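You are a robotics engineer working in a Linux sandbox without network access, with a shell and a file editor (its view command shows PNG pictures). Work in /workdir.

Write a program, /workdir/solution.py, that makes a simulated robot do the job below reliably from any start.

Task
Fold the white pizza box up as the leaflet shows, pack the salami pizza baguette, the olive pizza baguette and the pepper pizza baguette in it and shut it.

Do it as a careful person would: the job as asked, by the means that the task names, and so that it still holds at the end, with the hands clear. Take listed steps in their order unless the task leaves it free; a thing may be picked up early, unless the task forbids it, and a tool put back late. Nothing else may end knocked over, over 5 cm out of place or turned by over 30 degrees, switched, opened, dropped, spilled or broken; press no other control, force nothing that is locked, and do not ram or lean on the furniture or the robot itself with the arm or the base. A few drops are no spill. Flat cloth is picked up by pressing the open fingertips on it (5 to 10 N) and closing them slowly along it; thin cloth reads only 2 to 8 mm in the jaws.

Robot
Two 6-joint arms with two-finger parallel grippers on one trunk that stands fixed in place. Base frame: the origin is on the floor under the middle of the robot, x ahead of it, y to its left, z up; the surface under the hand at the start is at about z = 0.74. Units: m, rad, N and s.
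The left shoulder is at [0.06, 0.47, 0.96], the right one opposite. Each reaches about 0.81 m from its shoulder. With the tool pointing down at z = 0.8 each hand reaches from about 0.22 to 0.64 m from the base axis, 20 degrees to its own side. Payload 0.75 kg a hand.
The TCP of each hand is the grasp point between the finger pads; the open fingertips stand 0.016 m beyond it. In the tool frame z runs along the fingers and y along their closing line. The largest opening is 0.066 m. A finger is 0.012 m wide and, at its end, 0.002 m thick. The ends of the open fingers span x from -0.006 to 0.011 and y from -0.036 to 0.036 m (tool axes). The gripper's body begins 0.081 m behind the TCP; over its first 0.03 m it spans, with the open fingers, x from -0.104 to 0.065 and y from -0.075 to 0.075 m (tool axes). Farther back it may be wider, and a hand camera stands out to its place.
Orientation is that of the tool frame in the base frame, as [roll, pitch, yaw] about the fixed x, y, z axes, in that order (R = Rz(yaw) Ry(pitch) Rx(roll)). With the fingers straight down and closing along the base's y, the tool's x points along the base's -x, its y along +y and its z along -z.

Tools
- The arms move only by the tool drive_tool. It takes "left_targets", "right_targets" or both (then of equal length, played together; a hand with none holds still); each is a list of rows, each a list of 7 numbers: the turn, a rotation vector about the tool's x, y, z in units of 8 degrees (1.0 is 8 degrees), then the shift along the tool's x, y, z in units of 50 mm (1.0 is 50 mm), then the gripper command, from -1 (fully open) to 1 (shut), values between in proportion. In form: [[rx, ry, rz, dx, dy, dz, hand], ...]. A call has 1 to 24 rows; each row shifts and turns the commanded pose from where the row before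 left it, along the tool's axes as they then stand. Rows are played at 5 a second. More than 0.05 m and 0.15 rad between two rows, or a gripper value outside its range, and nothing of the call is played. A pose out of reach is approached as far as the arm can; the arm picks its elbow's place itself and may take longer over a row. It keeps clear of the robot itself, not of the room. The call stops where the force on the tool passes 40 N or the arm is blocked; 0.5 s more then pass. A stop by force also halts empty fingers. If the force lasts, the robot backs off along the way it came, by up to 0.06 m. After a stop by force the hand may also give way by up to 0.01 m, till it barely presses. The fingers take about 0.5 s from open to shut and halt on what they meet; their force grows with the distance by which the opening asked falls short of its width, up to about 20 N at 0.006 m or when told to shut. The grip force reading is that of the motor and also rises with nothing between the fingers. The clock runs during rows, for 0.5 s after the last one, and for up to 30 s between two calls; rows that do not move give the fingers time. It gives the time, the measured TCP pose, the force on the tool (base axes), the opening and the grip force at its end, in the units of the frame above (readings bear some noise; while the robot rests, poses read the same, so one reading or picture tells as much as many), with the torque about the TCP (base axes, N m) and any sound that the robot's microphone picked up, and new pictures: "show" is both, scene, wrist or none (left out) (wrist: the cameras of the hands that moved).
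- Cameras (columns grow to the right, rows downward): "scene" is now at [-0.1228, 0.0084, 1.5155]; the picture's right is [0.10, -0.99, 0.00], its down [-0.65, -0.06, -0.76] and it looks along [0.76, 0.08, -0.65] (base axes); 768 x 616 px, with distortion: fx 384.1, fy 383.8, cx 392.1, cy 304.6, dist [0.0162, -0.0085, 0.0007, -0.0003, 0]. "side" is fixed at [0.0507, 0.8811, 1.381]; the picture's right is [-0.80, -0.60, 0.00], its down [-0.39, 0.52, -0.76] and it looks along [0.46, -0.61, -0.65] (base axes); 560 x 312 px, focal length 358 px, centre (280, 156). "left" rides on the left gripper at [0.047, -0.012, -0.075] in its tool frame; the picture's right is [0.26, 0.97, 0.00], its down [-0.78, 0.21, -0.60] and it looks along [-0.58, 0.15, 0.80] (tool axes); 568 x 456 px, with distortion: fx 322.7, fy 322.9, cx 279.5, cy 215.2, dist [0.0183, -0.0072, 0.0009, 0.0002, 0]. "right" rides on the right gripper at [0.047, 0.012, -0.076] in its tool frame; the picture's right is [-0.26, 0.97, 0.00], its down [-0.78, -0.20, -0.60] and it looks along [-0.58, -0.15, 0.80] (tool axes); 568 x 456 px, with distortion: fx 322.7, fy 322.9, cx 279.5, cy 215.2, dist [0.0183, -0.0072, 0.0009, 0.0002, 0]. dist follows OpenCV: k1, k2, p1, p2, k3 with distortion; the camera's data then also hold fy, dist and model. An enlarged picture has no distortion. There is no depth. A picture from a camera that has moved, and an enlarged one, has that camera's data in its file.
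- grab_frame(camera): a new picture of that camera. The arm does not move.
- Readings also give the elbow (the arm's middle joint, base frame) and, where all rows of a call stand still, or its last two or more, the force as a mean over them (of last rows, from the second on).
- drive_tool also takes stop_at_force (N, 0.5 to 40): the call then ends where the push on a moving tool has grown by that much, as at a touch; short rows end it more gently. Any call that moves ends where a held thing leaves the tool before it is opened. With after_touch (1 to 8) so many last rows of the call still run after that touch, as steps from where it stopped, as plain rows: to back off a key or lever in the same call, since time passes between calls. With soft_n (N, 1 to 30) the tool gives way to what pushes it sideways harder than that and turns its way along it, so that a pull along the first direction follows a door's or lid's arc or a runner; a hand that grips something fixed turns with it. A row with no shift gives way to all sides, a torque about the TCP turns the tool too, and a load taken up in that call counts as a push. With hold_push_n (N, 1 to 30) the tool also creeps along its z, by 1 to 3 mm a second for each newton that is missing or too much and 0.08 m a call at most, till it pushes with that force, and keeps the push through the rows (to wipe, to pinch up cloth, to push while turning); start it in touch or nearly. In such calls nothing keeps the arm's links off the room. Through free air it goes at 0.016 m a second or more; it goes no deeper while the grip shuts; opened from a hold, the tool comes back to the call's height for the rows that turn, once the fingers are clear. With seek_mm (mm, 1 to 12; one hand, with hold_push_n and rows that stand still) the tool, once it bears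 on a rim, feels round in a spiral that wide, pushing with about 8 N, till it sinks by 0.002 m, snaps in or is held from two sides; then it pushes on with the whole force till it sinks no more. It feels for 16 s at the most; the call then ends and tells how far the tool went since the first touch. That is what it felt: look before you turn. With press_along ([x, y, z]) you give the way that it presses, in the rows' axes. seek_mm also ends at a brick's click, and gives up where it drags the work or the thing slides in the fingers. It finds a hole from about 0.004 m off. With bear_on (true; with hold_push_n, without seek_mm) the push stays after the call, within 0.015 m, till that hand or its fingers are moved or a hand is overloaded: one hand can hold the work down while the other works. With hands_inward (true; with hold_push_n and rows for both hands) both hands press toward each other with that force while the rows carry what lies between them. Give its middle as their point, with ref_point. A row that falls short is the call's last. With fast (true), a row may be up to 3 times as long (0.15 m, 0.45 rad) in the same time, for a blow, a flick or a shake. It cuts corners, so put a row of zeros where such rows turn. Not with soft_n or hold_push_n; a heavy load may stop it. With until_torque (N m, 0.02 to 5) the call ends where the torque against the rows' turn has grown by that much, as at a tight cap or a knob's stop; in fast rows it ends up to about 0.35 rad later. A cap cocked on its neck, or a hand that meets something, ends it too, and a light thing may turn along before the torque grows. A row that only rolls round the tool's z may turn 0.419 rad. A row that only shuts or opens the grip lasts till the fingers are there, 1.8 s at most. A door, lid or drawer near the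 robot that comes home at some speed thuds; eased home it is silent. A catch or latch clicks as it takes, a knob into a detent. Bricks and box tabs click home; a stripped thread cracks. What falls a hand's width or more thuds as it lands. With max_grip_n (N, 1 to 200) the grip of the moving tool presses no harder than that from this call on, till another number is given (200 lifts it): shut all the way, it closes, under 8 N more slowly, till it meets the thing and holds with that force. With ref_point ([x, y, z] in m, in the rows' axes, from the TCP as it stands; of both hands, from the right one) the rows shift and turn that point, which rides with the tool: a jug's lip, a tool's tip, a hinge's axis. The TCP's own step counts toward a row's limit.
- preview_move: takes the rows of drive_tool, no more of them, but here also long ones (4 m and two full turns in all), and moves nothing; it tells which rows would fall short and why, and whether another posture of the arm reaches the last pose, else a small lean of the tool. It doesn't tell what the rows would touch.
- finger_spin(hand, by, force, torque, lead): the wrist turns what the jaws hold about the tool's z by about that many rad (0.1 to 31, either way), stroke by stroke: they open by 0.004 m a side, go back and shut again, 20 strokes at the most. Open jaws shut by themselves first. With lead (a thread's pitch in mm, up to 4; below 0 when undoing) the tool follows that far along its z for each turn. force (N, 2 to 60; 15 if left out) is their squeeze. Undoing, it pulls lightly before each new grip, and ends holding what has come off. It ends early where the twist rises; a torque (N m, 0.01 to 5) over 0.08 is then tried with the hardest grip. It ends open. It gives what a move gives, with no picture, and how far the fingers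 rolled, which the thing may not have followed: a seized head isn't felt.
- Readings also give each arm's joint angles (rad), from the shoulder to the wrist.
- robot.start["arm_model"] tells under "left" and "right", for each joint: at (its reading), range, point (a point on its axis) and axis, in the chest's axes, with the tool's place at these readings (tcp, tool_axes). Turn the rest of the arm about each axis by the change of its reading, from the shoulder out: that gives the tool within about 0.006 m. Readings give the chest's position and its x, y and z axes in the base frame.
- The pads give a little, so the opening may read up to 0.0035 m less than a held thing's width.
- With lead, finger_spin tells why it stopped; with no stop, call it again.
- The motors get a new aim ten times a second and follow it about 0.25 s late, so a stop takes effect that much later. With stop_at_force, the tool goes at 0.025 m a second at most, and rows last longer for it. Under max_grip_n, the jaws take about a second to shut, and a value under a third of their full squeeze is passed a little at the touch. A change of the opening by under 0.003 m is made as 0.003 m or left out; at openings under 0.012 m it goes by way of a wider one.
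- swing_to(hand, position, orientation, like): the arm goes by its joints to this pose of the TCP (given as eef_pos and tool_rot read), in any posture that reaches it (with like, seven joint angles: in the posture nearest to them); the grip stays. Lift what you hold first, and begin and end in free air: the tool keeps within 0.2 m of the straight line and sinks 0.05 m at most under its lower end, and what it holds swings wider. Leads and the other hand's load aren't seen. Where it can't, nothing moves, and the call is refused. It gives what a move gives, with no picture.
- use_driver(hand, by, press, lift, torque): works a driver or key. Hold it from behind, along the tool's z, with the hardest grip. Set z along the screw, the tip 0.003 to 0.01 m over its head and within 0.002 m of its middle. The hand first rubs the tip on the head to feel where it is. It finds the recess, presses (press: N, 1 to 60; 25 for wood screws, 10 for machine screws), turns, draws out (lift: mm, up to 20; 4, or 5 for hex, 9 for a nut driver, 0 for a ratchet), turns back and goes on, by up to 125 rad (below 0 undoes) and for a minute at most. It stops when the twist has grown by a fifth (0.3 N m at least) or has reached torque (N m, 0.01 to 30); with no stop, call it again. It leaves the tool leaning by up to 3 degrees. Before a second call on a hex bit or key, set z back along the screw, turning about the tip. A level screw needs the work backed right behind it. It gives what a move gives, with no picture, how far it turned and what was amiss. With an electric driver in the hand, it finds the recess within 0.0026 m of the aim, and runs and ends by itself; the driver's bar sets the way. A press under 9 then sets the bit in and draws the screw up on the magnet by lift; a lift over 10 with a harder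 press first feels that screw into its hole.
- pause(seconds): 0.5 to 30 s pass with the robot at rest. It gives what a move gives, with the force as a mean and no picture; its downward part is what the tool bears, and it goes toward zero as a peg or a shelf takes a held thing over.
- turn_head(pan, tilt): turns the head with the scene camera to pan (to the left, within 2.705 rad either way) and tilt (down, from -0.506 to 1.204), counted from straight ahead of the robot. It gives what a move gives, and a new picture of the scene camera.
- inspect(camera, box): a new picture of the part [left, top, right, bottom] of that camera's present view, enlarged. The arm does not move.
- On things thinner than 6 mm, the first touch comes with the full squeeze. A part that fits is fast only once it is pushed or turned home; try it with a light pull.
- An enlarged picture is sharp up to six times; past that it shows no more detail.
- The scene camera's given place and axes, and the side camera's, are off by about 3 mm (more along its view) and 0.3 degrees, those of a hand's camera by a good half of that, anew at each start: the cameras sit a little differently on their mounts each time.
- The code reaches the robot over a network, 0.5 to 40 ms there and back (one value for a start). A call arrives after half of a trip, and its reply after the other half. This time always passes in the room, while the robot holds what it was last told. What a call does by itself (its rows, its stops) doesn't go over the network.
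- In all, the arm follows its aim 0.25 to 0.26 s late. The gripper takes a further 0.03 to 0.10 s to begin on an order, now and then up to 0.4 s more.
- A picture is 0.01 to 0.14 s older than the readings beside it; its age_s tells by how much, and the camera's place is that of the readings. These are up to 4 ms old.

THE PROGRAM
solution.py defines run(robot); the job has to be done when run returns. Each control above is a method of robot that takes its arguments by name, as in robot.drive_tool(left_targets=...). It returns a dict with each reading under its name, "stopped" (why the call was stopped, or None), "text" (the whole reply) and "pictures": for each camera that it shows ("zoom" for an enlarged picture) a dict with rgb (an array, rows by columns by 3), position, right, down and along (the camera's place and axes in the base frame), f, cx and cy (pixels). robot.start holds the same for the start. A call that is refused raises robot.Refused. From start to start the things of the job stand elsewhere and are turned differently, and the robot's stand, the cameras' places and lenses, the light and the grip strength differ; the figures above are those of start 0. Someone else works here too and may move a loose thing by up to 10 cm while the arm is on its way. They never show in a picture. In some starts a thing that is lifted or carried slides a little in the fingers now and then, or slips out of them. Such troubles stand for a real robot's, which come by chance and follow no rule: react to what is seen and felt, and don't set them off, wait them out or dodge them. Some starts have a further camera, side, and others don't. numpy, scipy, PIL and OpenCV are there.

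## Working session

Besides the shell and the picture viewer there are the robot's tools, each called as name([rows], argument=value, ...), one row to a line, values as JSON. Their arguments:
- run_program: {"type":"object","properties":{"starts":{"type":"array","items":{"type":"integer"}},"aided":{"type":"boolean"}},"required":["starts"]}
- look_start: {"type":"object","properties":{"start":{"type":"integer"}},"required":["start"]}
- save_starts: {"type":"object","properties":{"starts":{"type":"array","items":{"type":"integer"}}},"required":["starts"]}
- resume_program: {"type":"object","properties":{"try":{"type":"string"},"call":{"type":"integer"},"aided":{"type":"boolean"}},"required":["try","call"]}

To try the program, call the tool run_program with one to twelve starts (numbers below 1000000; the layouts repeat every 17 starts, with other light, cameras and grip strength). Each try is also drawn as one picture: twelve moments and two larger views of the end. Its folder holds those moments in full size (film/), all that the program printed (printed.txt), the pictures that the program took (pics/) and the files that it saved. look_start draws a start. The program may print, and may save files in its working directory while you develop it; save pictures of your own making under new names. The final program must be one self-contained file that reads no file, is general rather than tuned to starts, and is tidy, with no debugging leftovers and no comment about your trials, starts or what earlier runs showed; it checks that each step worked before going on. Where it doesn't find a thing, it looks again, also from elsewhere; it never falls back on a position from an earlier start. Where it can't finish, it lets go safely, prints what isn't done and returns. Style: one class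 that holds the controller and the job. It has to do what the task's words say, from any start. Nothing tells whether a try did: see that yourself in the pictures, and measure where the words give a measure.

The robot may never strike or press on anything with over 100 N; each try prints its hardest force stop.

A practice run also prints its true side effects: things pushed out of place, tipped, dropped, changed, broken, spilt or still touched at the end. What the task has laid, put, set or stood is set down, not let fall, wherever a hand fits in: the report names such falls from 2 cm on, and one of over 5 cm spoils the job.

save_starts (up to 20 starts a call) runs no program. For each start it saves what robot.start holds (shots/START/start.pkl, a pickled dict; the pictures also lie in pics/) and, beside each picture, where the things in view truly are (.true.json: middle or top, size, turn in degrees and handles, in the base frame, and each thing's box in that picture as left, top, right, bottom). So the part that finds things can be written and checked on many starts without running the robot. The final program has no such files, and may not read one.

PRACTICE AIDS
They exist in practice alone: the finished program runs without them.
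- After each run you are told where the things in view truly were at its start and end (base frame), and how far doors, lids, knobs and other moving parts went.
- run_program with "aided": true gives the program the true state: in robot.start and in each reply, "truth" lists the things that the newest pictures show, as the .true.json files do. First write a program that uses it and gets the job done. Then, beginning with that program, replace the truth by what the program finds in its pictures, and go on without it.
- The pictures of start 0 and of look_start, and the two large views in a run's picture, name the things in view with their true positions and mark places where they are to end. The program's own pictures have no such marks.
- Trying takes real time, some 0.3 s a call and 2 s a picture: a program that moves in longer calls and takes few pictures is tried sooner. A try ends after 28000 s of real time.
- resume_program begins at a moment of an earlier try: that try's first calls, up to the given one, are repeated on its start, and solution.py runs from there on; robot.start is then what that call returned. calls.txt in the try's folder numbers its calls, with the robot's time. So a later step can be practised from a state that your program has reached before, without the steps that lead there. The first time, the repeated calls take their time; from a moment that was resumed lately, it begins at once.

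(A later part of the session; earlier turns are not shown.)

```bash
cd /workdir; cat src/a_head.py src/b_move.py
```

```text
"""Fold a pizza box as its leaflet shows, pack three baguettes in it and shut it.

One filter holds the box's place, its hinge angles and the errors of the cameras and the arms.
It is fed by fitting the card's edges to pictures. Every step is planned in the box's frame,
checked by a new look and repeated if it has missed.

Box frame: the origin is under the middle of the bottom, X points away from the robot, Y toward
the lid and Z up. A hand pose is (point between the fingertips, orientation, opening) in it.
Lengths are in metres. Angles are in degrees, except for joints and inside the filter.
"""
import re
from contextlib import suppress
from functools import partial
from itertools import product
from types import SimpleNamespace

import cv2
import numpy as np
from scipy.ndimage import gaussian_filter1d, map_coordinates
from scipy.spatial import cKDTree
from scipy.spatial.transform import Rotation


def vec(*values):
    return np.array(values, float)


def unit(v):
    return v / (np.linalg.norm(v, axis=-1, keepdims=True) + 1e-12)


def sind(angle):
    return np.sin(np.radians(angle))


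def cosd(angle):
    return np.cos(np.radians(angle))


def heading(v):
    return np.degrees(np.arctan2(v[1], v[0]))


def rotmat(v):
    return cv2.Rodrigues(np.asarray(v, float))[0]


def rotvec(matrix):
    return Rotation.from_matrix(matrix).as_rotvec()


def Rx(angle):
    return rotmat((np.radians(angle), 0, 0))


def Ry(angle):
    return rotmat((0, np.radians(angle), 0))


def Rz(angle):
    return rotmat((0, 0, np.radians(angle)))


def steps(first, last, size):
    """Even steps of at most this size, without the first value and with the last."""
    return np.linspace(first, last, int(np.ceil(abs(last - first) / size)) + 1)[1:]


def block(*spans, spacing=0.014):
    """Points on the faces of a cuboid."""
    axes = [np.r_[low, steps(low, high, spacing)] for low, high in spans]
    return np.array([p for p in product(*axes) if any(v in span for v, span in zip(p, spans))])


def mirrored(outline):
    return [(-x, y) for x, y in outline[::-1]]


def symmetric(*half):
    return list(half) + mirrored(half)


# The arms.
SHOULDER = {"left": vec(0.06, 0.47, 0.96), "right": vec(0.06, -0.47, 0.96)}
SENSE = {"left": -1, "right": 1}
UPPER_ARM, UPPER_ARM_BEND, FOREARM, HAND = 0.30585, 0.1958, 0.300, 0.1997
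TOOL_AXES = np.array([[0, 0, 1], [0, 1, 0], [-1, 0, 0]], float)
JOINT_RANGE = np.radians([[-170, -100, 14, -172, 6, -172], [170, 69, 170, 172, 124, 172]])
JOINT_GRACE = np.outer((-1, 1), np.radians([0, 1, 0, 0, 2, 12]))
JOINT_EASE = np.radians([[-170, -90, 34, -170, 21, -170], [170, 65.5, 165, 170, 120, 170]])
PARKED = np.radians([-28, -14, 104, 0, 90, 0])
OPEN = 0.066
TIP = vec(0.002, 0, 0.016)
DOWN = np.diag([-1.0, 1, -1])
JAWS_X, JAWS_X_FLIPPED = Rz(-90) @ DOWN, Rz(90) @ DOWN
LEVEL = Ry(-90) @ JAWS_X
FINGER = block((-0.008, 0.008), (0, 0.02), (-0.09, -0.04))
FINGER = np.vstack([FINGER, block((-0.006, 0.006), (0, 0.004), (-0.028, 0))])
HAND_BODY = {name: np.vstack([
    block((-0.035, 0.035), (-0.075, 0.075), (-0.111, -0.081)),
    block((-0.032, 0.032), (-0.03, 0.03), (-0.22, -0.111)),
    block((-0.104, -0.06), (-0.022, 0.022), (-0.125, -0.085)),
    block((-0.07, -0.03), (-0.015, 0.015), (-0.15, -0.115)),
    block((0.035, 0.065), (sense * 0.012 - 0.013, sense * 0.012 + 0.013), (-0.095, -0.068)),
]) - TIP for name, sense in SENSE.items()}
JOINT_STRIDE = np.radians([4, 4, 6, 8, 7, 8])

# The room: the middle of the arms' workspace, and heights over the table.
WORKSPACE = vec(0.48, 0.2, 0.74, 0)
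PLATFORM_FRONT, PLATFORM_HEIGHT, CLUTTER_HEIGHT = 0.16, 0.093, 0.12

# The food. A shape is half its length, half its width and its corners' radius.
SAUCE, SAUCE_HEIGHT, TRAY, TRAY_FLOOR = (0.069, 0.021, 0.018), 0.02, (0.125, 0.1, 0.01), 0.004
SLOTS = {"salami": 0.055, "olive": -0.018, "pepper": -0.056}
LIFT, HOLD_DOWN = 0.08, vec(0, 0, -0.003)


def arm_frames(name, q):
    """The fingertip point, the tool's axes, and the axis and origin of each joint."""
    sense, q = SENSE[name], np.degrees(q)
    turret = Rz(sense * q[0])
    elbow = SHOULDER[name] + UPPER_ARM * (turret @ Ry(q[1] + np.degrees(UPPER_ARM_BEND) - 90))[:, 0]
    forearm = turret @ Ry(q[1] + q[2] - 90)
    wrist = elbow + FOREARM * forearm[:, 0]
    rolled = forearm @ Rx(sense * q[3])
    tool = rolled @ Ry(q[4]) @ Rx(sense * q[5]) @ TOOL_AXES
    axes = [vec(0, 0, sense), turret[:, 1], turret[:, 1],
            sense * forearm[:, 0], rolled[:, 1], sense * tool[:, 2]]
    origins = [SHOULDER[name]] * 2 + [elbow] + [wrist] * 3
    return wrist + tool @ (TIP + (0, 0, HAND)), tool, np.array(axes), np.array(origins)


def arm_joints(name, point, tool):
    """The joint angles for a fingertip point and the tool's axes; a straight arm if too far."""
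    sense = SENSE[name]
    wrist = point - tool @ (TIP + (0, 0, HAND)) - SHOULDER[name]
    span = min(np.linalg.norm(wrist), UPPER_ARM + FOREARM - 1e-6)
    rise = np.arctan2(wrist[2], np.hypot(*wrist[:2]))
    upper = rise + np.arccos((UPPER_ARM**2 + span**2 - FOREARM**2) / (2 * UPPER_ARM * span))
    fore = rise - np.arccos((FOREARM**2 + span**2 - UPPER_ARM**2) / (2 * FOREARM * span))
    m = (Rz(heading(wrist)) @ rotmat((0, -fore, 0))).T @ tool @ TOOL_AXES.T
    return vec(sense * np.radians(heading(wrist)), np.pi / 2 - upper - UPPER_ARM_BEND,
               upper - fore + UPPER_ARM_BEND, sense * np.arctan2(m[1, 0], -m[2, 0]),
               np.arccos(np.clip(m[0, 0], -1, 1)), sense * np.arctan2(m[0, 1], m[0, 2]))


def within(q, limits):
    return bool(((q >= limits[0]) & (q <= limits[1])).all())


def by_finger(side, point, tool, opening, back=0.0):
    """The pose that puts one finger's inner face at a point, this far back from its end."""
    return point - tool @ vec(0, side * opening / 2, -back), tool, opening


def moved(pose, offset):
    return (pose[0] + offset, *pose[1:])


def joint_lag(q, way):
    """How far the soft joints stay behind their aim, by weight and by friction."""
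    out = UPPER_ARM * np.sin(q[1] + UPPER_ARM_BEND) + FOREARM * np.sin(q[1] + q[2]) - 0.42
    weight = vec(0, -1.2 - 2.5 * out, -0.5 - 0.5 * out, 0, 0.05, 0)
    return np.radians(weight + way * vec(0.15, 1.05 + 2.2 * out, 0.48, 0.2, 0.25, 0.15))


# The blank, drawn flat. Each panel has a parent, a point on its hinge, its axis and an outline.
CARD, WALL = 0.003, 0.0495
SIDE = [(0.1065, -0.1045), (0.156, -0.1045), (0.156, 0.1045), (0.1065, 0.1045)]
FRONT_EAR = [(0.11, -0.164), (0.1445, -0.164), (0.1545, -0.1445), (0.1545, -0.1033), (0.11, -0.1033)]
BACK_EAR = [(0.11, 0.1033), (0.1545, 0.1033), (0.1545, 0.14), (0.1445, 0.1595), (0.11, 0.1595)]
WING = [(0.1015, 0.1625), (0.11, 0.164), (0.121, 0.172), (0.131, 0.184), (0.1433, 0.206),
        (0.1433, 0.3365), (0.1015, 0.352)]
PANELS = {
    "bottom": (None, None, None, symmetric((0.1065, -0.1065), (0.1065, 0.1065))),
    "near side": ("bottom", (-0.1065, 0), (0, 1), mirrored(SIDE)),
    "far side": ("bottom", (0.1065, 0), (0, -1), SIDE),
    "near back ear": ("near side", (0, 0.1033), (1, 0), mirrored(BACK_EAR)),
    "far back ear": ("far side", (0, 0.1033), (1, 0), BACK_EAR),
    "near front ear": ("near side", (0, -0.1033), (-1, 0), mirrored(FRONT_EAR)),
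    "far front ear": ("far side", (0, -0.1033), (-1, 0), FRONT_EAR),
    "front wall": ("bottom", (0, -0.1065), (-1, 0), symmetric((0.108, -0.1567), (0.108, -0.1065))),
    "wall top": ("front wall", (0, -0.1557), (-1, 0), symmetric((0.1035, -0.1626), (0.1035, -0.1557))),
    "inner wall": ("wall top", (0, -0.1626), (-1, 0), symmetric(
        (0.043, -0.2105), (0.045, -0.2135), (0.077, -0.2135), (0.079, -0.2105), (0.101, -0.2105),
        (0.1035, -0.1626))),
    "back wall": ("bottom", (0, 0.1065), (1, 0), symmetric((0.107, 0.1065), (0.107, 0.1559))),
    "lid": ("back wall", (0, 0.1559), (1, 0), symmetric((0.103, 0.1559), (0.103, 0.359))),
    "near wing": ("lid", (-0.1015, 0), (0, 1), mirrored(WING)),
    "far wing": ("lid", (0.1015, 0), (0, -1), WING),
    "flap": ("lid", (0, 0.3575), (1, 0), symmetric((0.0965, 0.3575), (0.086, 0.3995))),
}
NAMES = list(PANELS)
SIDES = {"far": 1, "near": -1}
ROLL = {"far": (0, 52), "near": (-13, 44)}
FRONT = ("front wall", "wall top", "inner wall")
TRIES = 5


def draw_blank():
    """A map of the flat blank, one cell a millimetre, that holds the number of each panel."""
    cells = np.full((700, 400), -1, np.int16)
    for number, (*_, outline) in enumerate(PANELS.values()):
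        corners = np.round((np.array(outline) + (0.2, 0.25)) * 16000).astype(np.int32)
        cv2.fillPoly(cells, [corners], number, shift=4)
    return cells


BLANK = draw_blank()


def panel_at(points):
    cell = np.clip((points[..., :2] + (0.2005, 0.2505)) * 1000, 0, (399, 699)).astype(int)
    return BLANK[cell[..., 1], cell[..., 0]]


def front_angles(rise, fold):
    """How the front's three hinges share a fold over the ears."""
    top = min(max(fold / 2, fold - 25), 90)
    return dict(zip(FRONT, (rise, top, fold - top)))


def sample_rims():
    """Points along every panel's outline: place, outward way, panel, and whether it is cut."""
    rows = []
    for number, (*_, outline) in enumerate(PANELS.values()):
        for a, b in zip(np.array(outline), np.roll(outline, -1, 0)):
            count, along = int(np.linalg.norm(b - a) / 0.006), unit(b - a)
            rows += [(*(a + (b - a) * (k + 0.5) / count), 0, along[1], -along[0], 0, number)
                     for k in range(count)]
    rows = np.array(rows)
    point, out = rows[:, :3], rows[:, 3:6]
    return point, out, rows[:, 6].astype(int), panel_at(point + 0.0015 * out) < 0


def carried_by(hinge):
    """The panels that turn with this one."""
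    return [hinge] + [n for child in NAMES if PANELS[child][0] == hinge for n in carried_by(child)]


def panel_frames(angles):
    """For hinge angles by name: how each panel is turned and shifted from the flat drawing."""
    frames = {"bottom": (np.eye(3), vec(0, 0, CARD / 2))}
    for name, (parent, pivot, axis, _) in list(PANELS.items())[1:]:
        turn, shift = frames[parent]
        turned = turn @ rotmat(vec(*axis, 0) * np.radians(angles[name]))
        frames[name] = turned, shift + (turn - turned) @ vec(*pivot, 0)
    return frames


RIM_POINT, RIM_OUT, RIM_PANEL, RIM_CUT = sample_rims()
FACE_POINT = np.array(list(product(np.arange(-0.15, 0.16, 0.012), np.arange(-0.21, 0.4, 0.012), [0])))
FACE_POINT = FACE_POINT[panel_at(FACE_POINT) >= 0]
CARD_POINT, CARD_PANEL = np.vstack([FACE_POINT, RIM_POINT]), np.r_[panel_at(FACE_POINT), RIM_PANEL]
CARRIES = np.array([[name in carried_by(hinge) for hinge in NAMES[1:]] for name in NAMES])

# The filter's state. JITTER is the error of one picture alone, and BOX is x, y, z and yaw. An arm
# has six joint offsets, a shift of its base, and the shift and the turn of its camera's mount.
JITTER, HEAD, BOX, ANGLES = np.arange(6), np.arange(6, 12), np.arange(12, 16), np.arange(16, 30)
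ARM = {"left": np.arange(30, 45), "right": np.arange(45, 60)}
HINGE = dict(zip(NAMES[1:], ANGLES))
ARM_DOUBT = np.r_[np.radians([1.3, 0.6, 0.6, 4, 2, 2.2]), 0.008, 0.004, 0.003, [0.0018] * 3, [0.002] * 3]
FIRST_DOUBT = np.r_[[1] * 6, 0.002, 0.002, 0.004, [0.004] * 3, 1, 1, 0.001, 1, [0.002] * 14,
                    ARM_DOUBT, ARM_DOUBT]


def project(picture, camera, points):
    """The pixels of points, for a camera given as its place and axes."""
    seen = (points - camera[0]) @ camera[1]
    depth = np.maximum(seen[..., 2], 1e-3)
    x, y = seen[..., 0] / depth, seen[..., 1] / depth
    if picture.get("dist") is not None:
        k1, k2, p1, p2, k3 = picture["dist"]
        r = np.minimum(x * x + y * y, 2)
        gain = 1 + r * (k1 + r * (k2 + r * k3))
        x, y = (x * gain + 2 * p1 * x * y + p2 * (r + 2 * x * x),
                y * gain + 2 * p2 * x * y + p1 * (r + 2 * y * y))
    return np.stack([picture["cx"] + picture["f"] * x,
                     picture["cy"] + picture.get("fy", picture["f"]) * y], -1)


def sample(image, pixels, outside=0.0):
    return map_coordinates(image, [pixels[..., 1], pixels[..., 0]], order=1, cval=outside)


def disc(radius):
    return cv2.getStructuringElement(cv2.MORPH_ELLIPSE, (2 * int(radius) + 1,) * 2)


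def outside(points, shape):
    """How far points lie outside a rounded rectangle; below 0 inside."""
    past = np.abs(points) - shape[:2] + shape[2]
    return np.linalg.norm(np.maximum(past, 0), axis=-1) + np.minimum(past.max(-1), 0) - shape[2]


class BoxPacker:
    """The controller and the job. A step that misses raises RuntimeError and is tried anew."""

    def __init__(self, robot):
        self.robot, self.reading, self.heard = robot, robot.start, ""
        self.state = np.zeros(len(FIRST_DOUBT))
        self.state[BOX] = WORKSPACE
        self.doubt = np.diag(FIRST_DOUBT**2)
        self.unseen, self.resting = set(), np.zeros(len(HINGE))
        self.random = np.random.default_rng(0)
        self.edge, self.free = 0.25, (1.0, -1.0)
        self.tray = None
        self.tray_moved, self.placed = vec(0, 0, 0), set()
        self.scene, self.surveyed = robot.start["pictures"]["scene"], False
        self.left, self.right = self.arms = [SimpleNamespace(name=name) for name in SHOULDER]
        for arm in self.arms:
            self.take_over(arm)
            arm.opening, arm.adrift = OPEN, True

    # ---- Driving the arms ----

    def call(self, control, **arguments):
        try:
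            reply = getattr(self.robot, control)(**arguments)
        except self.robot.Refused as refusal:
            for arm in self.arms:
                arm.adrift = True
            raise RuntimeError(f"{control} was refused: {refusal}") from refusal
        if "left_eef_pos" in reply:
            self.reading = reply
        self.heard += "".join(line for line in reply["text"].split("\n") if "heard" in line)
        return reply

    def wait(self, seconds):
        for _ in range(seconds // 10):
            self.call("pause", seconds=10)

    def read(self, arm, name):
        return self.reading[f"{arm.name}_{name}"]

    def width(self, arm):
        return self.read(arm, "grip_width")

    def joints(self, arm):
        tool = Rotation.from_euler("xyz", self.read(arm, "tool_rot")).as_matrix()
        return arm_joints(arm.name, self.read(arm, "eef_pos") + tool @ TIP, tool)

    def take_over(self, arm):
        """Go on from the measured pose, which is the commanded one after a stop."""
        arm.aim = arm.farthest = self.joints(arm)
        arm.way, arm.trim = np.zeros((2, 6))
        arm.lead = joint_lag(arm.aim, 0)
        arm.sent = arm.aim + arm.lead

    def regain(self, arm):
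        """Make the commanded pose known again after the arm has given way by itself."""
        if arm.adrift:
            asked = self.joints(arm)
            self.call("swing_to", hand=arm.name, position=list(self.read(arm, "eef_pos")),
                      orientation=list(self.read(arm, "tool_rot")),
                      like=list(self.read(arm, "joint angles")))
            self.take_over(arm)
            arm.sent, arm.lead, arm.adrift = asked, asked - arm.aim, False

    def hand(self, arm, q=None):
        """The pose at which the arm is aimed, or the one that it has at these joint readings."""
        errors = self.state[ARM[arm.name]]
        point, tool = arm_frames(arm.name, (arm.aim if q is None else q) + errors[:6])[:2]
        return self.to_box(point + errors[6:9]), self.box_frame()[1].T @ tool, arm.opening

    def solve(self, arm, point, tool):
        errors = self.state[ARM[arm.name]]
        point, tool = self.to_room(point) - errors[6:9], self.box_frame()[1] @ tool
        return arm_joints(arm.name, point, tool) - errors[:6]

    def reaches(self, arm, point, tool):
        return within(self.solve(arm, point, tool)[1:3], JOINT_EASE[:, 1:3])

    def leaning(self, arm, point, tool):
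        """The tool's axes, leaned toward the shoulder as far as the reach asks."""
        away = point - self.to_box(SHOULDER[arm.name])
        tools = [rotmat(unit(vec(away[1], -away[0], 0)) * np.radians(angle)) @ tool for angle in range(55)]
        return next((tool for tool in tools if self.reaches(arm, point, tool)), tools[-1])

    def facing(self, arm, point, least):
        """The axes of a tool with level fingertips that leans toward its side, easy on the joints."""
        away = heading(point - self.to_box(SHOULDER[arm.name]))
        tools = (Rz(away + SENSE[arm.name] * turn) @ Ry(-lean) @ DOWN
                 for lean in range(least, 55) for turn in range(0, 50, 3))
        easy = (tool for tool in tools if within(self.solve(arm, point, tool), JOINT_EASE))
        return next(easy, Rz(away) @ Ry(-55) @ DOWN)

    def backed(self, arm, pose, distance):
        """A pose drawn back along its fingers by this distance, or as far as the arm reaches."""
        poses = (moved(pose, -back * pose[1][:, 2]) for back in np.linspace(distance, 0, 12))
        return next((p for p in poses if within(self.solve(arm, *p[:2]), JOINT_RANGE)), pose)

    def rows_to(self, arm, q, opening, leading):
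        """The rows that bring the arm to these joint angles, led by what the joints will lag."""
        q = np.clip(q, *JOINT_RANGE)
        change = q - arm.farthest
        if leading:
            turned = (change * arm.way <= 0) & (np.abs(change) > 0.001)
            arm.way = np.where(turned, np.sign(change), arm.way)
            arm.lead = joint_lag(q, arm.way) + arm.trim
        arm.farthest = np.where((change * arm.way > 0) | (not leading), q, arm.farthest)
        (start, first), (end, last) = (arm_frames(arm.name, x)[:2] for x in (arm.sent, q + arm.lead))
        shift, turn = end - start - (last - first) @ TIP, rotvec(first.T @ last)
        count = int(max(np.linalg.norm(shift) / 0.049, np.linalg.norm(turn) / 0.148)) + 1
        arm.aim, arm.sent, arm.opening = q, q + arm.lead, opening
        return [np.r_[turn / count / np.radians(8), shift @ first @ rotmat(turn * k / count) / count / 0.05,
                      np.clip(1 - 2 * opening / OPEN, -1, 1)].tolist() for k in range(count)]

    def play(self, arms, courses, may_stop=False, **options):
        """Drive each arm through its (joints, opening) targets. Where it may stop, a slip of the
        card is passed over and any other stop ends the move."""
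        for arm, course in zip(arms, courses):
            for (q, _), (before, _) in zip(course, [(arm.aim, 0), *course]):
                q[5] = np.unwrap([before[5], q[5]])[1]
                if not within(q, JOINT_RANGE + JOINT_GRACE):
                    raise RuntimeError(f"the {arm.name} arm doesn't reach")
        pressing = "hold_push_n" in options
        if pressing:
            options["press_along"] = (-arm_frames(arms[0].name, arms[0].sent)[1][2]).tolist()
            arms[0].adrift = True
        rows, passed = [], []
        for number, targets in enumerate(zip(*courses), 1):
            new = [self.rows_to(arm, *target, not pressing) for arm, target in zip(arms, targets)]
            count = max(map(len, new))
            rows += zip(*(part + [[0.0] * 6 + part[-1][6:]] * (count - len(part)) for part in new))
            passed += [number] * count
        for first in range(0, len(rows), 24):
            parts = zip(arms, zip(*rows[first:first + 24]))
            targets = {f"{arm.name}_targets": list(part) for arm, part in parts}
            reply = self.call("drive_tool", **targets, **options)
            if reply["stopped"] or "out of reach" in reply["text"]:
                self.left.adrift = self.right.adrift = True
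                for arm in arms:
                    self.take_over(arm)
                if not may_stop:
                    raise RuntimeError(f"the arm was stopped: {reply['stopped'] or 'out of reach'}")
                slip = re.search(r"row (\d+).*left the tool", reply["stopped"] or "")
                if slip:
                    done = passed[first + int(slip[1]) - 1]
                    self.play(arms, [course[done:] for course in courses], may_stop, **options)
                return

    def follow(self, arm, poses, stride=0.025, **options):
        """Move the hand through these poses on straight ways."""
        course = []
        for start, end in zip([self.hand(arm)] + poses, poses):
            shift, turn = end[0] - start[0], rotvec(start[1].T @ end[1])
            count = max(1, np.linalg.norm(shift) / stride, np.linalg.norm(turn) / 0.096)
            course += [(self.solve(arm, start[0] + share * shift, start[1] @ rotmat(share * turn)),
                        start[2] + share * (end[2] - start[2])) for share in steps(0, 1, 1 / count)]
        self.play([arm], [course], **options)

    def shift(self, arm, offset, **options):
        self.follow(arm, [moved(self.hand(arm), offset)], **options)

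    def set_jaws(self, arm, openings, **options):
        self.play([arm], [[(arm.aim, opening) for opening in openings]], **options)

    def arrive(self, arm, pose):
        """Glide to a pose through free air, and trim the joints until the readings agree."""
        start = self.hand(arm)[0]
        self.follow(arm, [moved(pose, share * 0.015 * unit(start - pose[0])) for share in (1, 0.4, 0.12, 0)
                          if share * 0.015 <= np.linalg.norm(start - pose[0])])
        for _ in range(3):
            point, tool, _ = self.hand(arm, self.joints(arm))
            if np.linalg.norm(point - pose[0]) < 0.0015 and np.linalg.norm(rotvec(tool.T @ pose[1])) < 0.01:
                break
            miss = arm.aim - self.joints(arm)
            miss[np.abs(miss) < 0.0012] = 0
            friction = joint_lag(arm.aim, 1) - joint_lag(arm.aim, 0)
            change = np.where(miss * arm.way < 0, -0.3 * np.sign(miss) * friction, 0.9 * miss)
            arm.trim = np.clip(arm.trim + change, -0.025, 0.025)
            arm.way, arm.farthest = np.where(miss != 0, np.sign(miss), arm.way), arm.aim
            self.set_jaws(arm, [arm.opening])

    def press_down(self, arm, force, **options):
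        """Press on what lies just below. The first step takes up the joints' friction."""
        self.shift(arm, (0, 0, -0.002))
        self.set_jaws(arm, [arm.opening] * 10, hold_push_n=force, **options)
        if self.hand(arm, self.joints(arm))[0][2] < -0.008:
            raise RuntimeError("the fingers find nothing to press on")

    def drag(self, arm, offset, force):
        """Slide what lies under the fingertips, make up for what the arm trails, and lift off."""
        self.press_down(arm, force)
        goal = self.hand(arm, self.joints(arm))[0] + offset @ self.box_frame()[1]
        for _ in range(3):
            miss = (goal - self.hand(arm, self.joints(arm))[0]) * (1, 1, 0)
            if np.linalg.norm(miss) > 0.002:
                self.shift(arm, miss, stride=0.007, hold_push_n=force)
        self.lift_off(arm)

    def lift_off(self, arm):
        self.regain(arm)
        self.shift(arm, (0, 0, 0.06))

    def carry(self, place, arms, poses, shares=None, **options):
        """Slide the box to a place (x, y). Each hand has one pose, or one for each share of the way."""
        start = self.state[BOX].copy()
        change = vec(*place, start[2], 0) - start
        if shares is None:
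            shares = steps(0, 1, 0.008 / max(0.016, np.hypot(*change[:2]), 0.23 * abs(change[3])))
        courses = [[] for _ in arms]
        for number, share in enumerate(shares):
            self.state[BOX] = start + share * change
            for arm, course, pose in zip(arms, courses, poses):
                point, tool, opening = pose[number] if isinstance(pose, list) else pose
                course.append((self.solve(arm, point, tool), opening))
        self.state[BOX] = start
        self.play(arms, courses, **options)
        self.state[BOX] = start + change

    def body(self, arm, q, opening):
        """Points on the fingers, the hand and the forearm."""
        errors = self.state[ARM[arm.name]]
        point, tool, _, origins = arm_frames(arm.name, q + errors[:6])
        finger = FINGER + (0, opening / 2, 0)
        hand = point + np.vstack([finger, finger * (1, -1, 1), HAND_BODY[arm.name]]) @ tool.T
        forearm = np.linspace(origins[2], origins[3], 16)[:, None] + 0.032 * np.vstack([np.eye(3), -np.eye(3)])
        return np.vstack([hand, forearm.reshape(-1, 3)]) + errors[6:9]

    def room_gap(self, points):
        """How far points stay from the platform, the table, the tray and the things beside them."""
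        x, y, z = (points - (0, 0, self.state[BOX[2]])).T
        (right, left), front = self.free, self.edge - x
        solids = [(x - PLATFORM_FRONT, z - PLATFORM_HEIGHT), (front, z), (front, z - 0.025, y - right),
                  (front, z - CLUTTER_HEIGHT, np.minimum(y - right + 0.25, left - 0.01 - y))]
        return min(np.max(gaps, 0).min() for gaps in solids)

    def gaps(self, arm, targets):
        """How far the arm stays from everything else at each of these (joints, opening) targets."""
        other = self.left if arm is self.right else self.right
        near = cKDTree(np.vstack([self.card_points(), self.body(other, other.aim, other.opening)]))
        bodies = (self.body(arm, *target) for target in targets)
        return np.array([min(near.query(body, distance_upper_bound=0.05)[0].min(), self.room_gap(body))
                         for body in bodies])

    def travel(self, arm, goal, opening, least=0.008):
        """Take the arm to these joint angles by the clearest of several routes."""
        self.regain(arm)
        arm.trim, routes = np.zeros(6), [[goal]]
        for lift in np.radians([6, 14, 26, 40]):
            up = vec(0, -lift, 0, 0, 0, 0)
            routes += [[arm.aim + up, goal + up, goal], [arm.aim + up, PARKED, goal + up, goal]]
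        best = np.inf
        for route in routes:
            joints = [a + share * (b - a) for a, b in zip([arm.aim] + route, route)
                      for share in steps(0, 1, 1 / max(1, np.linalg.norm((b - a) / JOINT_STRIDE)))]
            if 0.1 * len(joints) < best and all(within(q, JOINT_RANGE) for q in joints):
                course = list(zip(joints, np.linspace(arm.opening, opening, len(joints) + 1)[1:]))
                gaps = self.gaps(arm, course)
                cost = 0.1 * len(course) + (np.maximum(0.045 - gaps, 0)**2).sum() / 0.012**2
                if cost < best and gaps[2:-2].min(initial=1) > least:
                    best, chosen = cost, course
        if best == np.inf:
            raise RuntimeError(f"the {arm.name} arm finds no free way")
        self.play([arm], [chosen])

    def park(self, arm):
        if np.abs(arm.aim - PARKED).max() > 0.1:
            self.travel(arm, PARKED, max(arm.opening, 0.03), least=0)

    def approach(self, arm, pose, hover=None):
        """Travel to a pose near the card, look from there, and glide in if the box still stands."""
        hover = hover or self.backed(arm, pose, 0.055)
        self.travel(arm, self.solve(arm, *hover[:2]), hover[2])
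        before = self.to_room(pose[0])
        self.look(arm)
        if np.linalg.norm(self.to_room(pose[0]) - before) > 0.02:
            raise RuntimeError("the box has moved")
        self.follow(arm, [hover])
        self.arrive(arm, pose)

    def check_place(self, arm, slack, trouble):
        if np.linalg.norm(self.hand(arm, self.joints(arm))[0] - self.hand(arm)[0]) > slack:
            raise RuntimeError(trouble)

    def holds(self, arm):
        return 0.0009 < self.width(arm) < 0.007

    def check_pinch(self, arm):
        if not self.holds(arm):
            raise RuntimeError(f"the {arm.name} hand doesn't hold the card")

    def pinch(self, arm):
        self.set_jaws(arm, [0.022, 0.013, 0, 0, 0])
        self.check_pinch(arm)

    def let_go(self, arm, opening=0.026, back=0.06):
        self.set_jaws(arm, [opening] * 3, max_grip_n=200)
        self.follow(arm, [self.backed(arm, self.hand(arm), back)])

    def clear_view(self, arm, angles):
        """Park an arm and see where the hinges stand that it has moved."""
        self.expect(angles)
        self.park(arm)
        self.look()
```

```bash
cd /workdir; cat wrap.py; cat /tmp/fr.py; python3 /tmp/fr.py 065 066 067
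```

```text
"""dev wrapper round job.py: logs against the truth, checkpoints for resume_program"""
import json,glob,pickle,traceback,time,os
from job import *
import job,boxm
np.set_printoptions(precision=1,suppress=True,linewidth=190)
CFG=json.load(open('/workdir/dev.json'))
TN=lambda h:'white pizza box '+h.replace('near wing','left lid wing').replace('far wing','right lid wing').replace('near','left').replace('far','right').replace('flap','lid flap')
SH=dict(zip(HINGE,'NS FS NB FB NF FF FW WT IW BW LID NW FWi FL'.split()))
TRACE='''drag survey drag_blank raise_side roll_wall tip_blank crease_wall lower_lid take restore_blank fold_back_ear fold_front_ear fold_ears raise_front lock_front hold_box release_box raise_lid
fold_wing fold_flap arrange drag_tray grasp_baguette pack shut_lid push_lid back_off approach pinch carry crease let_go press_down park regain find_box'''.split()
def short(a):
    if isinstance(a,SimpleNamespace): return getattr(a,'name','view')
    if isinstance(a,(str,int)): return str(a)
    if isinstance(a,float): return '%.3g'%a
    if isinstance(a,tuple) and len(a)==3 and isinstance(a[0],np.ndarray): return str((a[0]*1000).round())
    if isinstance(a,(tuple,np.ndarray)) and len(a) in(2,3) and np.isscalar(a[0]): return str((np.array(a)*1000).round())
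    return ''
class Dev(BoxPacker):
    def __init__(s,robot):
        s.f=open('log.txt','w');s.n=0;s.T={};s.depth=0;s.rec=[];s.first=0;s.adepth=0
        super().__init__(robot);s.see(robot.start) if 0 else s.note(robot.start)
    def log(s,*a): print('%4d %5.0f'%(s.n,s.reading['time_s']),' '*s.depth,*a,file=s.f,flush=True)
    def note(s,r):
        if r.get('truth'):
            s.now={t['name']:t for t in r['truth']};s.T.update(s.now)
    def call(s,control,**k):
        s.n+=1
        try: r=super().call(control,**k)
        except RuntimeError: s.n-=CFG.get('refused_uncounted',0);raise
        s.note(r)
        extra=[l for l in r['text'].split('\n') if l and not l.startswith(('left_','right_','time_s','chest','head pan','left joints','right joints','stops so'))]
        if control in('drive_tool','swing_to') and (extra or r.get('stopped')): s.log('  text:',r.get('stopped'),str(extra)[:300])
        return r
    def play(s,arms,courses,*a,**k):
        try: return super().play(arms,courses,*a,**k)
        finally:
            for arm in arms:
                p,R,_=s.hand(arm,s.joints(arm));P,Q,w=s.hand(arm)
                s.rec.append(dict(kind='lag',n=s.n,arm=arm.name,aim=arm.aim.copy(),sent=arm.sent.copy(),way=arm.way.copy(),q=s.joints(arm),by=[f.name for f in traceback.extract_stack()][-8:-1],adrift=arm.adrift,z=p[2]))
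                s.log('  .',arm.name[0],'%d'%len(courses[0]),'at',(p*1000).round(1),'off',((p-P)*1000).round(1),'%.1f°'%np.degrees(np.linalg.norm(rotvec(R.T@Q))),'w %.1f/%.0f'%(s.width(arm)*1000,w*1000),'F',np.array(s.read(arm,'contact_force')).round(),' '.join(x for x in k if x!='may_stop'))
            if CFG.get('film') and any(f.name in CFG['film'] for f in traceback.extract_stack()) and traceback.extract_stack()[-2].name!='travel':
                s.call('inspect',camera='scene',box=s.dbox());s.log('   film',s.truth_line())
    def dbox(s):
        sc=s.scene;cam=np.array(sc['position']),np.array([sc['right'],sc['down'],sc['along']]).T
        px=project(sc,cam,s.card_points());return np.clip([px.min(0)-25,px.max(0)+25],0,(768,616)).astype(int).ravel().tolist()
    def true_state(s):
        if 'white pizza box' not in getattr(s,'now',{}): return None
        c,B=boxm.true_box(s.now);return np.r_[c,np.radians(heading(B[:,0]))],{h:s.now[TN(h)]['now'] for h in HINGE if TN(h) in s.now}
    def truth_line(s):
        t=s.true_state()
        if not t: return ''
        return 'true box %s %.1f '%((t[0][:2]*1000).round(),np.degrees(t[0][3]))+' '.join('%s%.*f'%(SH[h],int(SH[h] in('FW','WT','IW')),a) for h,a in t[1].items() if abs(a)>2)
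    def refine(s,*a):
        r=super().refine(*a);s.share=r[2];return r
    def keep(s,kind,view,*args):
        s.rec.append(dict(kind=kind,n=s.n,thumb=view.picture['rgb'][::40,::40].copy(),pic={k:v for k,v in view.picture.items() if k!='rgb'},arm=view.arm and view.arm.name,reading={k:v for k,v in s.reading.items() if k not in('pictures','truth')},state=s.state.copy(),doubt=s.doubt.copy(),unseen=set(s.unseen),resting=s.resting.copy(),args=args,truth=s.true_state(),things=getattr(s,'now',None),aims=[(a.aim.copy(),a.opening) for a in s.arms]))
    def fit_box(s,view,*a):
        if s.T:
            for h in sorted(s.unseen) if len(s.unseen)<9 else []:
                if TN(h) not in s.now:
                    now=s.now;sc=s.scene;cam=np.array(sc['position']),np.array([sc['right'],sc['down'],sc['along']]).T
                    px=project(sc,cam,s.card_points()[CARD_PANEL==NAMES.index(h)].mean(0));s.call('inspect',camera='scene',box=np.clip([px-28,px+28],0,(768,616)).astype(int).ravel().tolist());s.now={**now,**s.now}
        s.keep('box',view,*a);t0=time.process_time();before=s.state[BOX].copy();ok=super().fit_box(view,*a);t=s.true_state();A=s.angles();bad=False
        line='LOOK %s %.2f (%.1fs) box %s %.1f'%('ok' if ok else 'FAIL',s.share,time.process_time()-t0,(s.state[BOX[:2]]*1000).round(),np.degrees(s.state[BOX[3]]))
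        if t:
            e=s.state[BOX]-t[0];line+=' err %s %.1f |'%((e[:2]*1000).round(1),np.degrees(e[3]))
            line+=' '.join('%s %.0f/%s%s'%(SH[h],A[h],'%.0f'%t[1][h] if h in t[1] else '?','!!' if abs(A[h]-t[1].get(h,A[h]))>7 else '') for h in HINGE if abs(A[h])>3 or abs(t[1].get(h,0))>3)
            if CFG.get('oracle') and (ok or a[0]>0.03):
                for h,v in t[1].items():
                    if abs(A[h]-v)>7: s.state[HINGE[h]]=s.resting[HINGE[h]-ANGLES[0]]=np.radians(v)
                if np.hypot(*e[:2])>0.006 or abs(e[3])>0.03: s.state[BOX]=t[0];line+=' BOX!!'
                ok=True
        else: line+=' |'+' '.join('%s %.0f'%(SH[h],A[h]) for h in HINGE if abs(A[h])>3)
        s.log(line,'unseen %s'%[SH[h] for h in s.unseen] if s.unseen else '');return ok
    def fit_hand(s,view):
        s.keep('hand',view);t0=time.process_time();q=s.joints(view.arm);p=s.hand(view.arm,q)[0];ok=super().fit_hand(view)
        s.log('HAND %s %s %.2f (%.1fs) tip moved %s'%(view.arm.name,'ok' if ok else 'FAIL',s.share,time.process_time()-t0,((s.hand(view.arm,q)[0]-p)*1000).round(1)),'joints',np.degrees(s.state[ARM[view.arm.name][:6]]).round(1),'base',(s.state[ARM[view.arm.name][6:9]]*1000).round(1));return ok
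    def make_view(s,*a): s.view=super().make_view(*a);return s.view
    def measure_table(s,view): s.keep('table',view);super().measure_table(view);s.log('TABLE edge %.3f free %s'%(s.edge,np.round(s.free,3).tolist()))
    def find_food(s):
        food=super().find_food();s.keep('food',s.view,s.free,s.tray);out=[]
        for k,v in [*food.items(),('tray',s.tray)]:
            t=getattr(s,'now',{}).get('baking tray' if k=='tray' else k+' pizza baguette')
            if v: out.append('%s %s %.0f'%(k,(v[0][:2]*1000).round(),v[1])+(' err %s %.0f'%(((v[0][:2]-t['centre'][:2])*1000).round(),(v[1]-t['yaw']+45)%90-45) if t else ''))
        s.log('FOOD',' | '.join(out));return food
    def sight_baguette(s,view,p,y,*a):
        s.keep('sight',view,p,y);r=super().sight_baguette(view,p,y,*a);s.log('SIGHT moved',((r[0]-p)*1000).round(1),r[1]-y);return r
    def attempt(s,aim,done,step):
        names=[p[0] for p in s.plan()];top=s.adepth==0;k=names.index(aim) if top else -1
        if top and k<s.first: return
        if top and k>CFG.get('until',99): raise SystemExit
        if top and k>s.first: s.checkpoint(k)
        s.adepth+=1;s.log('==' if top else '--',k,aim)
        def logged():
            try: step()
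            except RuntimeError as e: s.log('MISS',e,'<',' < '.join(f.name for f in traceback.extract_tb(e.__traceback__)[::-1] if f.name not in('traced','logged','<lambda>')));raise
        try: super().attempt(aim,done,logged)
        finally: s.adepth-=1
    def back_off(s):
        s.misses=getattr(s,'misses',0)+1
        if s.misses>CFG.get('misses',99):
            s.call('inspect',camera='scene',box=s.dbox());s.log('   film',s.truth_line());raise SystemExit
        super().back_off()
    def checkpoint(s,k):
        s.call('pause',seconds=0.5);r=s.reading
        d={n:v for n,v in s.__dict__.items() if n not in('robot','f','reading','rec','view','misses')};d['first']=k
        pickle.dump(d,open('ck_%.1f_%.4f_%.4f.pkl'%(r['time_s'],r['left_eef_pos'][0],r['right_eef_pos'][1]),'wb'));s.log('CHECKPOINT',k,'call',s.n)
    def raise_front(s):
        if s.__dict__.pop('raised',0): return
        super().raise_front();s.raised=1;s.checkpoint(5);del s.raised
    def resume(s):
        r=s.reading;key=lambda f:(lambda t,a,b:abs(t-r['time_s'])/3+abs(a-r['left_eef_pos'][0])*300+abs(b-r['right_eef_pos'][1])*300)(*map(float,f.split('ck_')[1][:-4].split('_')))
        f=min(glob.glob('/workdir/runs/*/ck_*.pkl'),key=key);s.__dict__.update(pickle.load(open(f,'rb')));s.log('resume',f,key(f))
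def tracer(name):
    def traced(s,*a,**k):
        s.log(name,*[x for x in map(short,a) if x]);s.depth+=1
        try: return getattr(base,name)(s,*a,**k)
        finally: s.depth-=1
    return traced
base=Dev
Dev=type('Dev',(base,),{n:tracer(n) for n in TRACE if hasattr(base,n) and n not in('regain','park')})
if CFG.get('exp'): exec(open('/workdir/'+CFG['exp']).read())
def run(robot):
    if robot.start['time_s']>0.5: robot.start.setdefault('pictures',{}).setdefault('scene',None)
    s=Dev(robot)
    try:
        if robot.start['time_s']>0.5: s.resume()
        s.run()
    except SystemExit: print('dev stop at call',s.n)
    except Exception: s.log(traceback.format_exc());print('CRASH',traceback.format_exc()[-300:])
    pickle.dump(s.rec,open('rec.pkl','wb'))
import re,glob,sys
for d in sorted(sum([glob.glob('/workdir/runs/'+a+'_start*') for a in sys.argv[1:]],[])):
    L=open(d+'/log.txt').read().split('\n')
    i=next((k for k,l in enumerate(L) if l.strip().endswith('raise_front')),None)
    if i is None: continue
    j=next((k for k in range(i,len(L)) if 'approach left [45' in L[k] or 'approach left [ 45' in L[k]),None)
    if j is None: continue
    R=[re.sub(r'\s+',' ',re.search(r'at (\[.*?\]) off (\[.*?\]).*F (\[.*?\])',l).expand(r'\1\2\3')).replace('[ ','[') for l in L[i:j] if re.search(r'\. r \d+ at',l)][-3:]
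    R=[re.sub(r'\.\d?','',x) for x in R]
    lk=next(l for l in L[j:] if 'LOOK' in l);pre=[l for l in L[:i] if 'LOOK' in l][-1]
    t=lambda l,h:(re.search(h+r' \S+/(\S+)',l) or [0,'-'])[1].strip('!')
    e=re.search(r'err (\[.*?\])',lk)[1]
    k=next((k for k in range(j,len(L)) if '== 6' in L[k] or 'MISS' in L[k]),len(L));rocks=sum(bool(re.search(r'\. l [45] at.*/0 F',l)) for l in L[j:k]);cl=any('click' in l for l in L[j:k])
    print(d[-11:-8],d[-2:],' '.join(R),'| pre',(re.search(r'NS (\d+)',pre) or '--')[1],(re.search(r'FS (\d+)',pre) or '--')[1],(re.search(r'NF (\d+)',pre) or '--')[1],(re.search(r'FF (\d+)',pre) or '--')[1],'|',*[t(lk,h) for h in('NS','FS','FW','WT','IW')],e,'rocks',rocks,'click' if cl else '')
065 18 [-83 -214 86][1 -2 -6][6 10 -5] [-70 -66 53][4 5 12][-2 -4 7] [-76 -68 46][-1 3 5][1 5 7] | pre 85 85 87 86 | 90 90 88 97 19 [5.5 0.1] rocks 5 click
065 19 [-76 -172 93][0 -0 -0][-4 -12 2] [-70 -65 58][4 6 17][-5 -9 13] [-76 -66 48][-1 5 8][-0 3 6] | pre 83 86 88 82 | 89 89 86 87 32 [ 1.8 -1.5] rocks 5 click
065 20 [-78 -130 90][1 -2 -2][-4 -11 2] [-71 -66 53][4 5 13][2 5 7] [-75 -68 47][-0 3 6][2 3 6] | pre 75 86 91 82 | 90 90 86 89 33 [-3.2  2.4] rocks 7 click
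065 22 [-71 -143 87][-0 -3 -6][-5 -14 1] [-73 -70 45][1 1 5][2 6 8] [-77 -71 44][-2 0 4 ][-0 -1 10] | pre 82 85 86 81 | 89 89 86 85 36 [0.6 2. ] rocks 4 click
065 23 [-72 -144 91][1 -1 -1][-6 -13 1] [-71 -66 53][3 5 13][2 4 9] [-75 -67 46][-0 5 5][0 5 5] | pre 84 86 88 84 | 89 89 86 85 34 [ 0.6 -0.8] rocks 5 click
065 24 [-75 -211 88][0 -1 -5][6 10 -5] [-75 -65 50 ][-0 6 9][2 5 9] [-78 -67 44][-3 4 4][2 5 6] | pre 83 87 86 82 | 88 88 86 81 42 [ 0.9 -2.3] rocks 5 click
065 29 [-105 -115 92][-2 -1 -0][-6 -9 2] [-73 -66 56][1 5 16][-1 1 13] [-75 -69 46][-0 2 6][1 4 8] | pre 84 86 85 72 | 90 90 88 96 32 [2.5 2. ] rocks 4 click
065 31 [-79 -116 93][1 -0 0][-5 -13 2] [-69 -65 58][5 7 18][-6 -14 12] [-75 -66 48][-0 5 8][1 3 7] | pre 84 86 82 80 | 89 89 87 86 34 [-1.  -1.1] rocks 4 click
066 35 [-75 -210 89][1 -1 -4][5 10 -4] [-69 -66 59][5 5 18][0 -2 15] [-75 -65 50][-0 6 10][1 5 7] | pre 80 85 89 89 | 89 90 87 92 27 [-2.7 -4.4] rocks 5 click
066 38 [-77 -158 91][2 -0 -1][-4 -13 2] [-74 -64 53][0 7 13][-6 -8 9] [-76 -67 47][-1 5 7][0 0 6] | pre 82 84 87 76 | 89 89 87 90 26 [0.9 1. ] rocks 6 click
066 39 [-83 -135 93][-0 0 -0][-5 -13 2] [-70 -65 59][4 6 18][3 2 12] [-77 -65 49][-2 7 9][1 3 6] | pre 82 85 87 79 | 89 89 86 84 37 [-1.6 -2.6] rocks 5 click
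066 40 [-78 -153 91 ][1 -2 -2][-5 -13 2] [-70 -67 58 ][4 4 17][-8 -15 15] [-76 -69 46][-1 3 6 ][2 5 6] | pre 84 84 85 72 | 89 90 87 94 24 [-3.3  1.2] rocks 7 click
066 41 [-78 -216 94][3 -2 0][6 10 -3] [-69 -68 57][6 4 16][3 4 8] [-74 -65 54][0 6 13][0 3 8] | pre 83 85 89 90 | 89 89 86 86 28 [-4.6  1.7] rocks 5 click
066 42 [-74 -137 91][0 -2 -1][-4 -12 3] [-70 -67 56][4 4 15][-6 -13 12] [-74 -67 49][0 4 9][0 3 7] | pre 82 85 89 81 | 87 87 86 76 39 [ 0.7 -5.7] rocks 13 
066 43 [-72 -152 89][-1 -1 -4 ][-5 -12 2] [-75 -66 49][-0 6 8][-7 -8 7] [-81 -69 43][-6 2 2][2 4 7] | pre 84 85 86 77 | 87 87 86 74 47 [-2.6 -0.8] rocks 16 
066 46 [-99 -116 90][-1 -0 -3][-5 -9 3] [-73 -67 46][1 4 6][0 4 7] [-76 -68 44][-1 3 3][2 4 6] | pre 82 85 89 82 | 90 90 86 88 39 [1.4 1.7] rocks 8 click
067 49 [-58 -207 91][1 -1 -2][-2 -3 -5] [-62 -72 61 ][7 1 19][-3 -13 19] [-62 -70 59][7 3 17][1 0 10] | pre 79 80 92 78 | 91 90 87 94 18 [-0.2  4.1] rocks 2 click
067 50 [-76 -139 86][1 -4 -7 ][-5 -14 2] [-57 -71 62 ][12 2 20][-6 -18 18] [-70 -68 50][-0 5 8][1 6 7] | pre 79 80 91 84 | 85 85 87 52 77 [ 1.9 -2.1] rocks 12 
067 52 [-73 -211 90][1 -1 -3][6 10 -4] [-64 -68 57][5 5 16][-5 -12 11] [-68 -67 55][1 6 14][2 4 9] | pre 75 81 87 92 | 86 87 86 72 42 [-1.2  0.1] rocks 4 click
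067 60 [-80 -155 91][1 -2 -2][-4 -12 1] [-64 -69 58][5 4 16][2 1 12] [-70 -67 53][-0 6 11][1 5 7] | pre 81 80 87 85 | 84 84 86 50 66 [ 2.7 -0. ] rocks 12 
```

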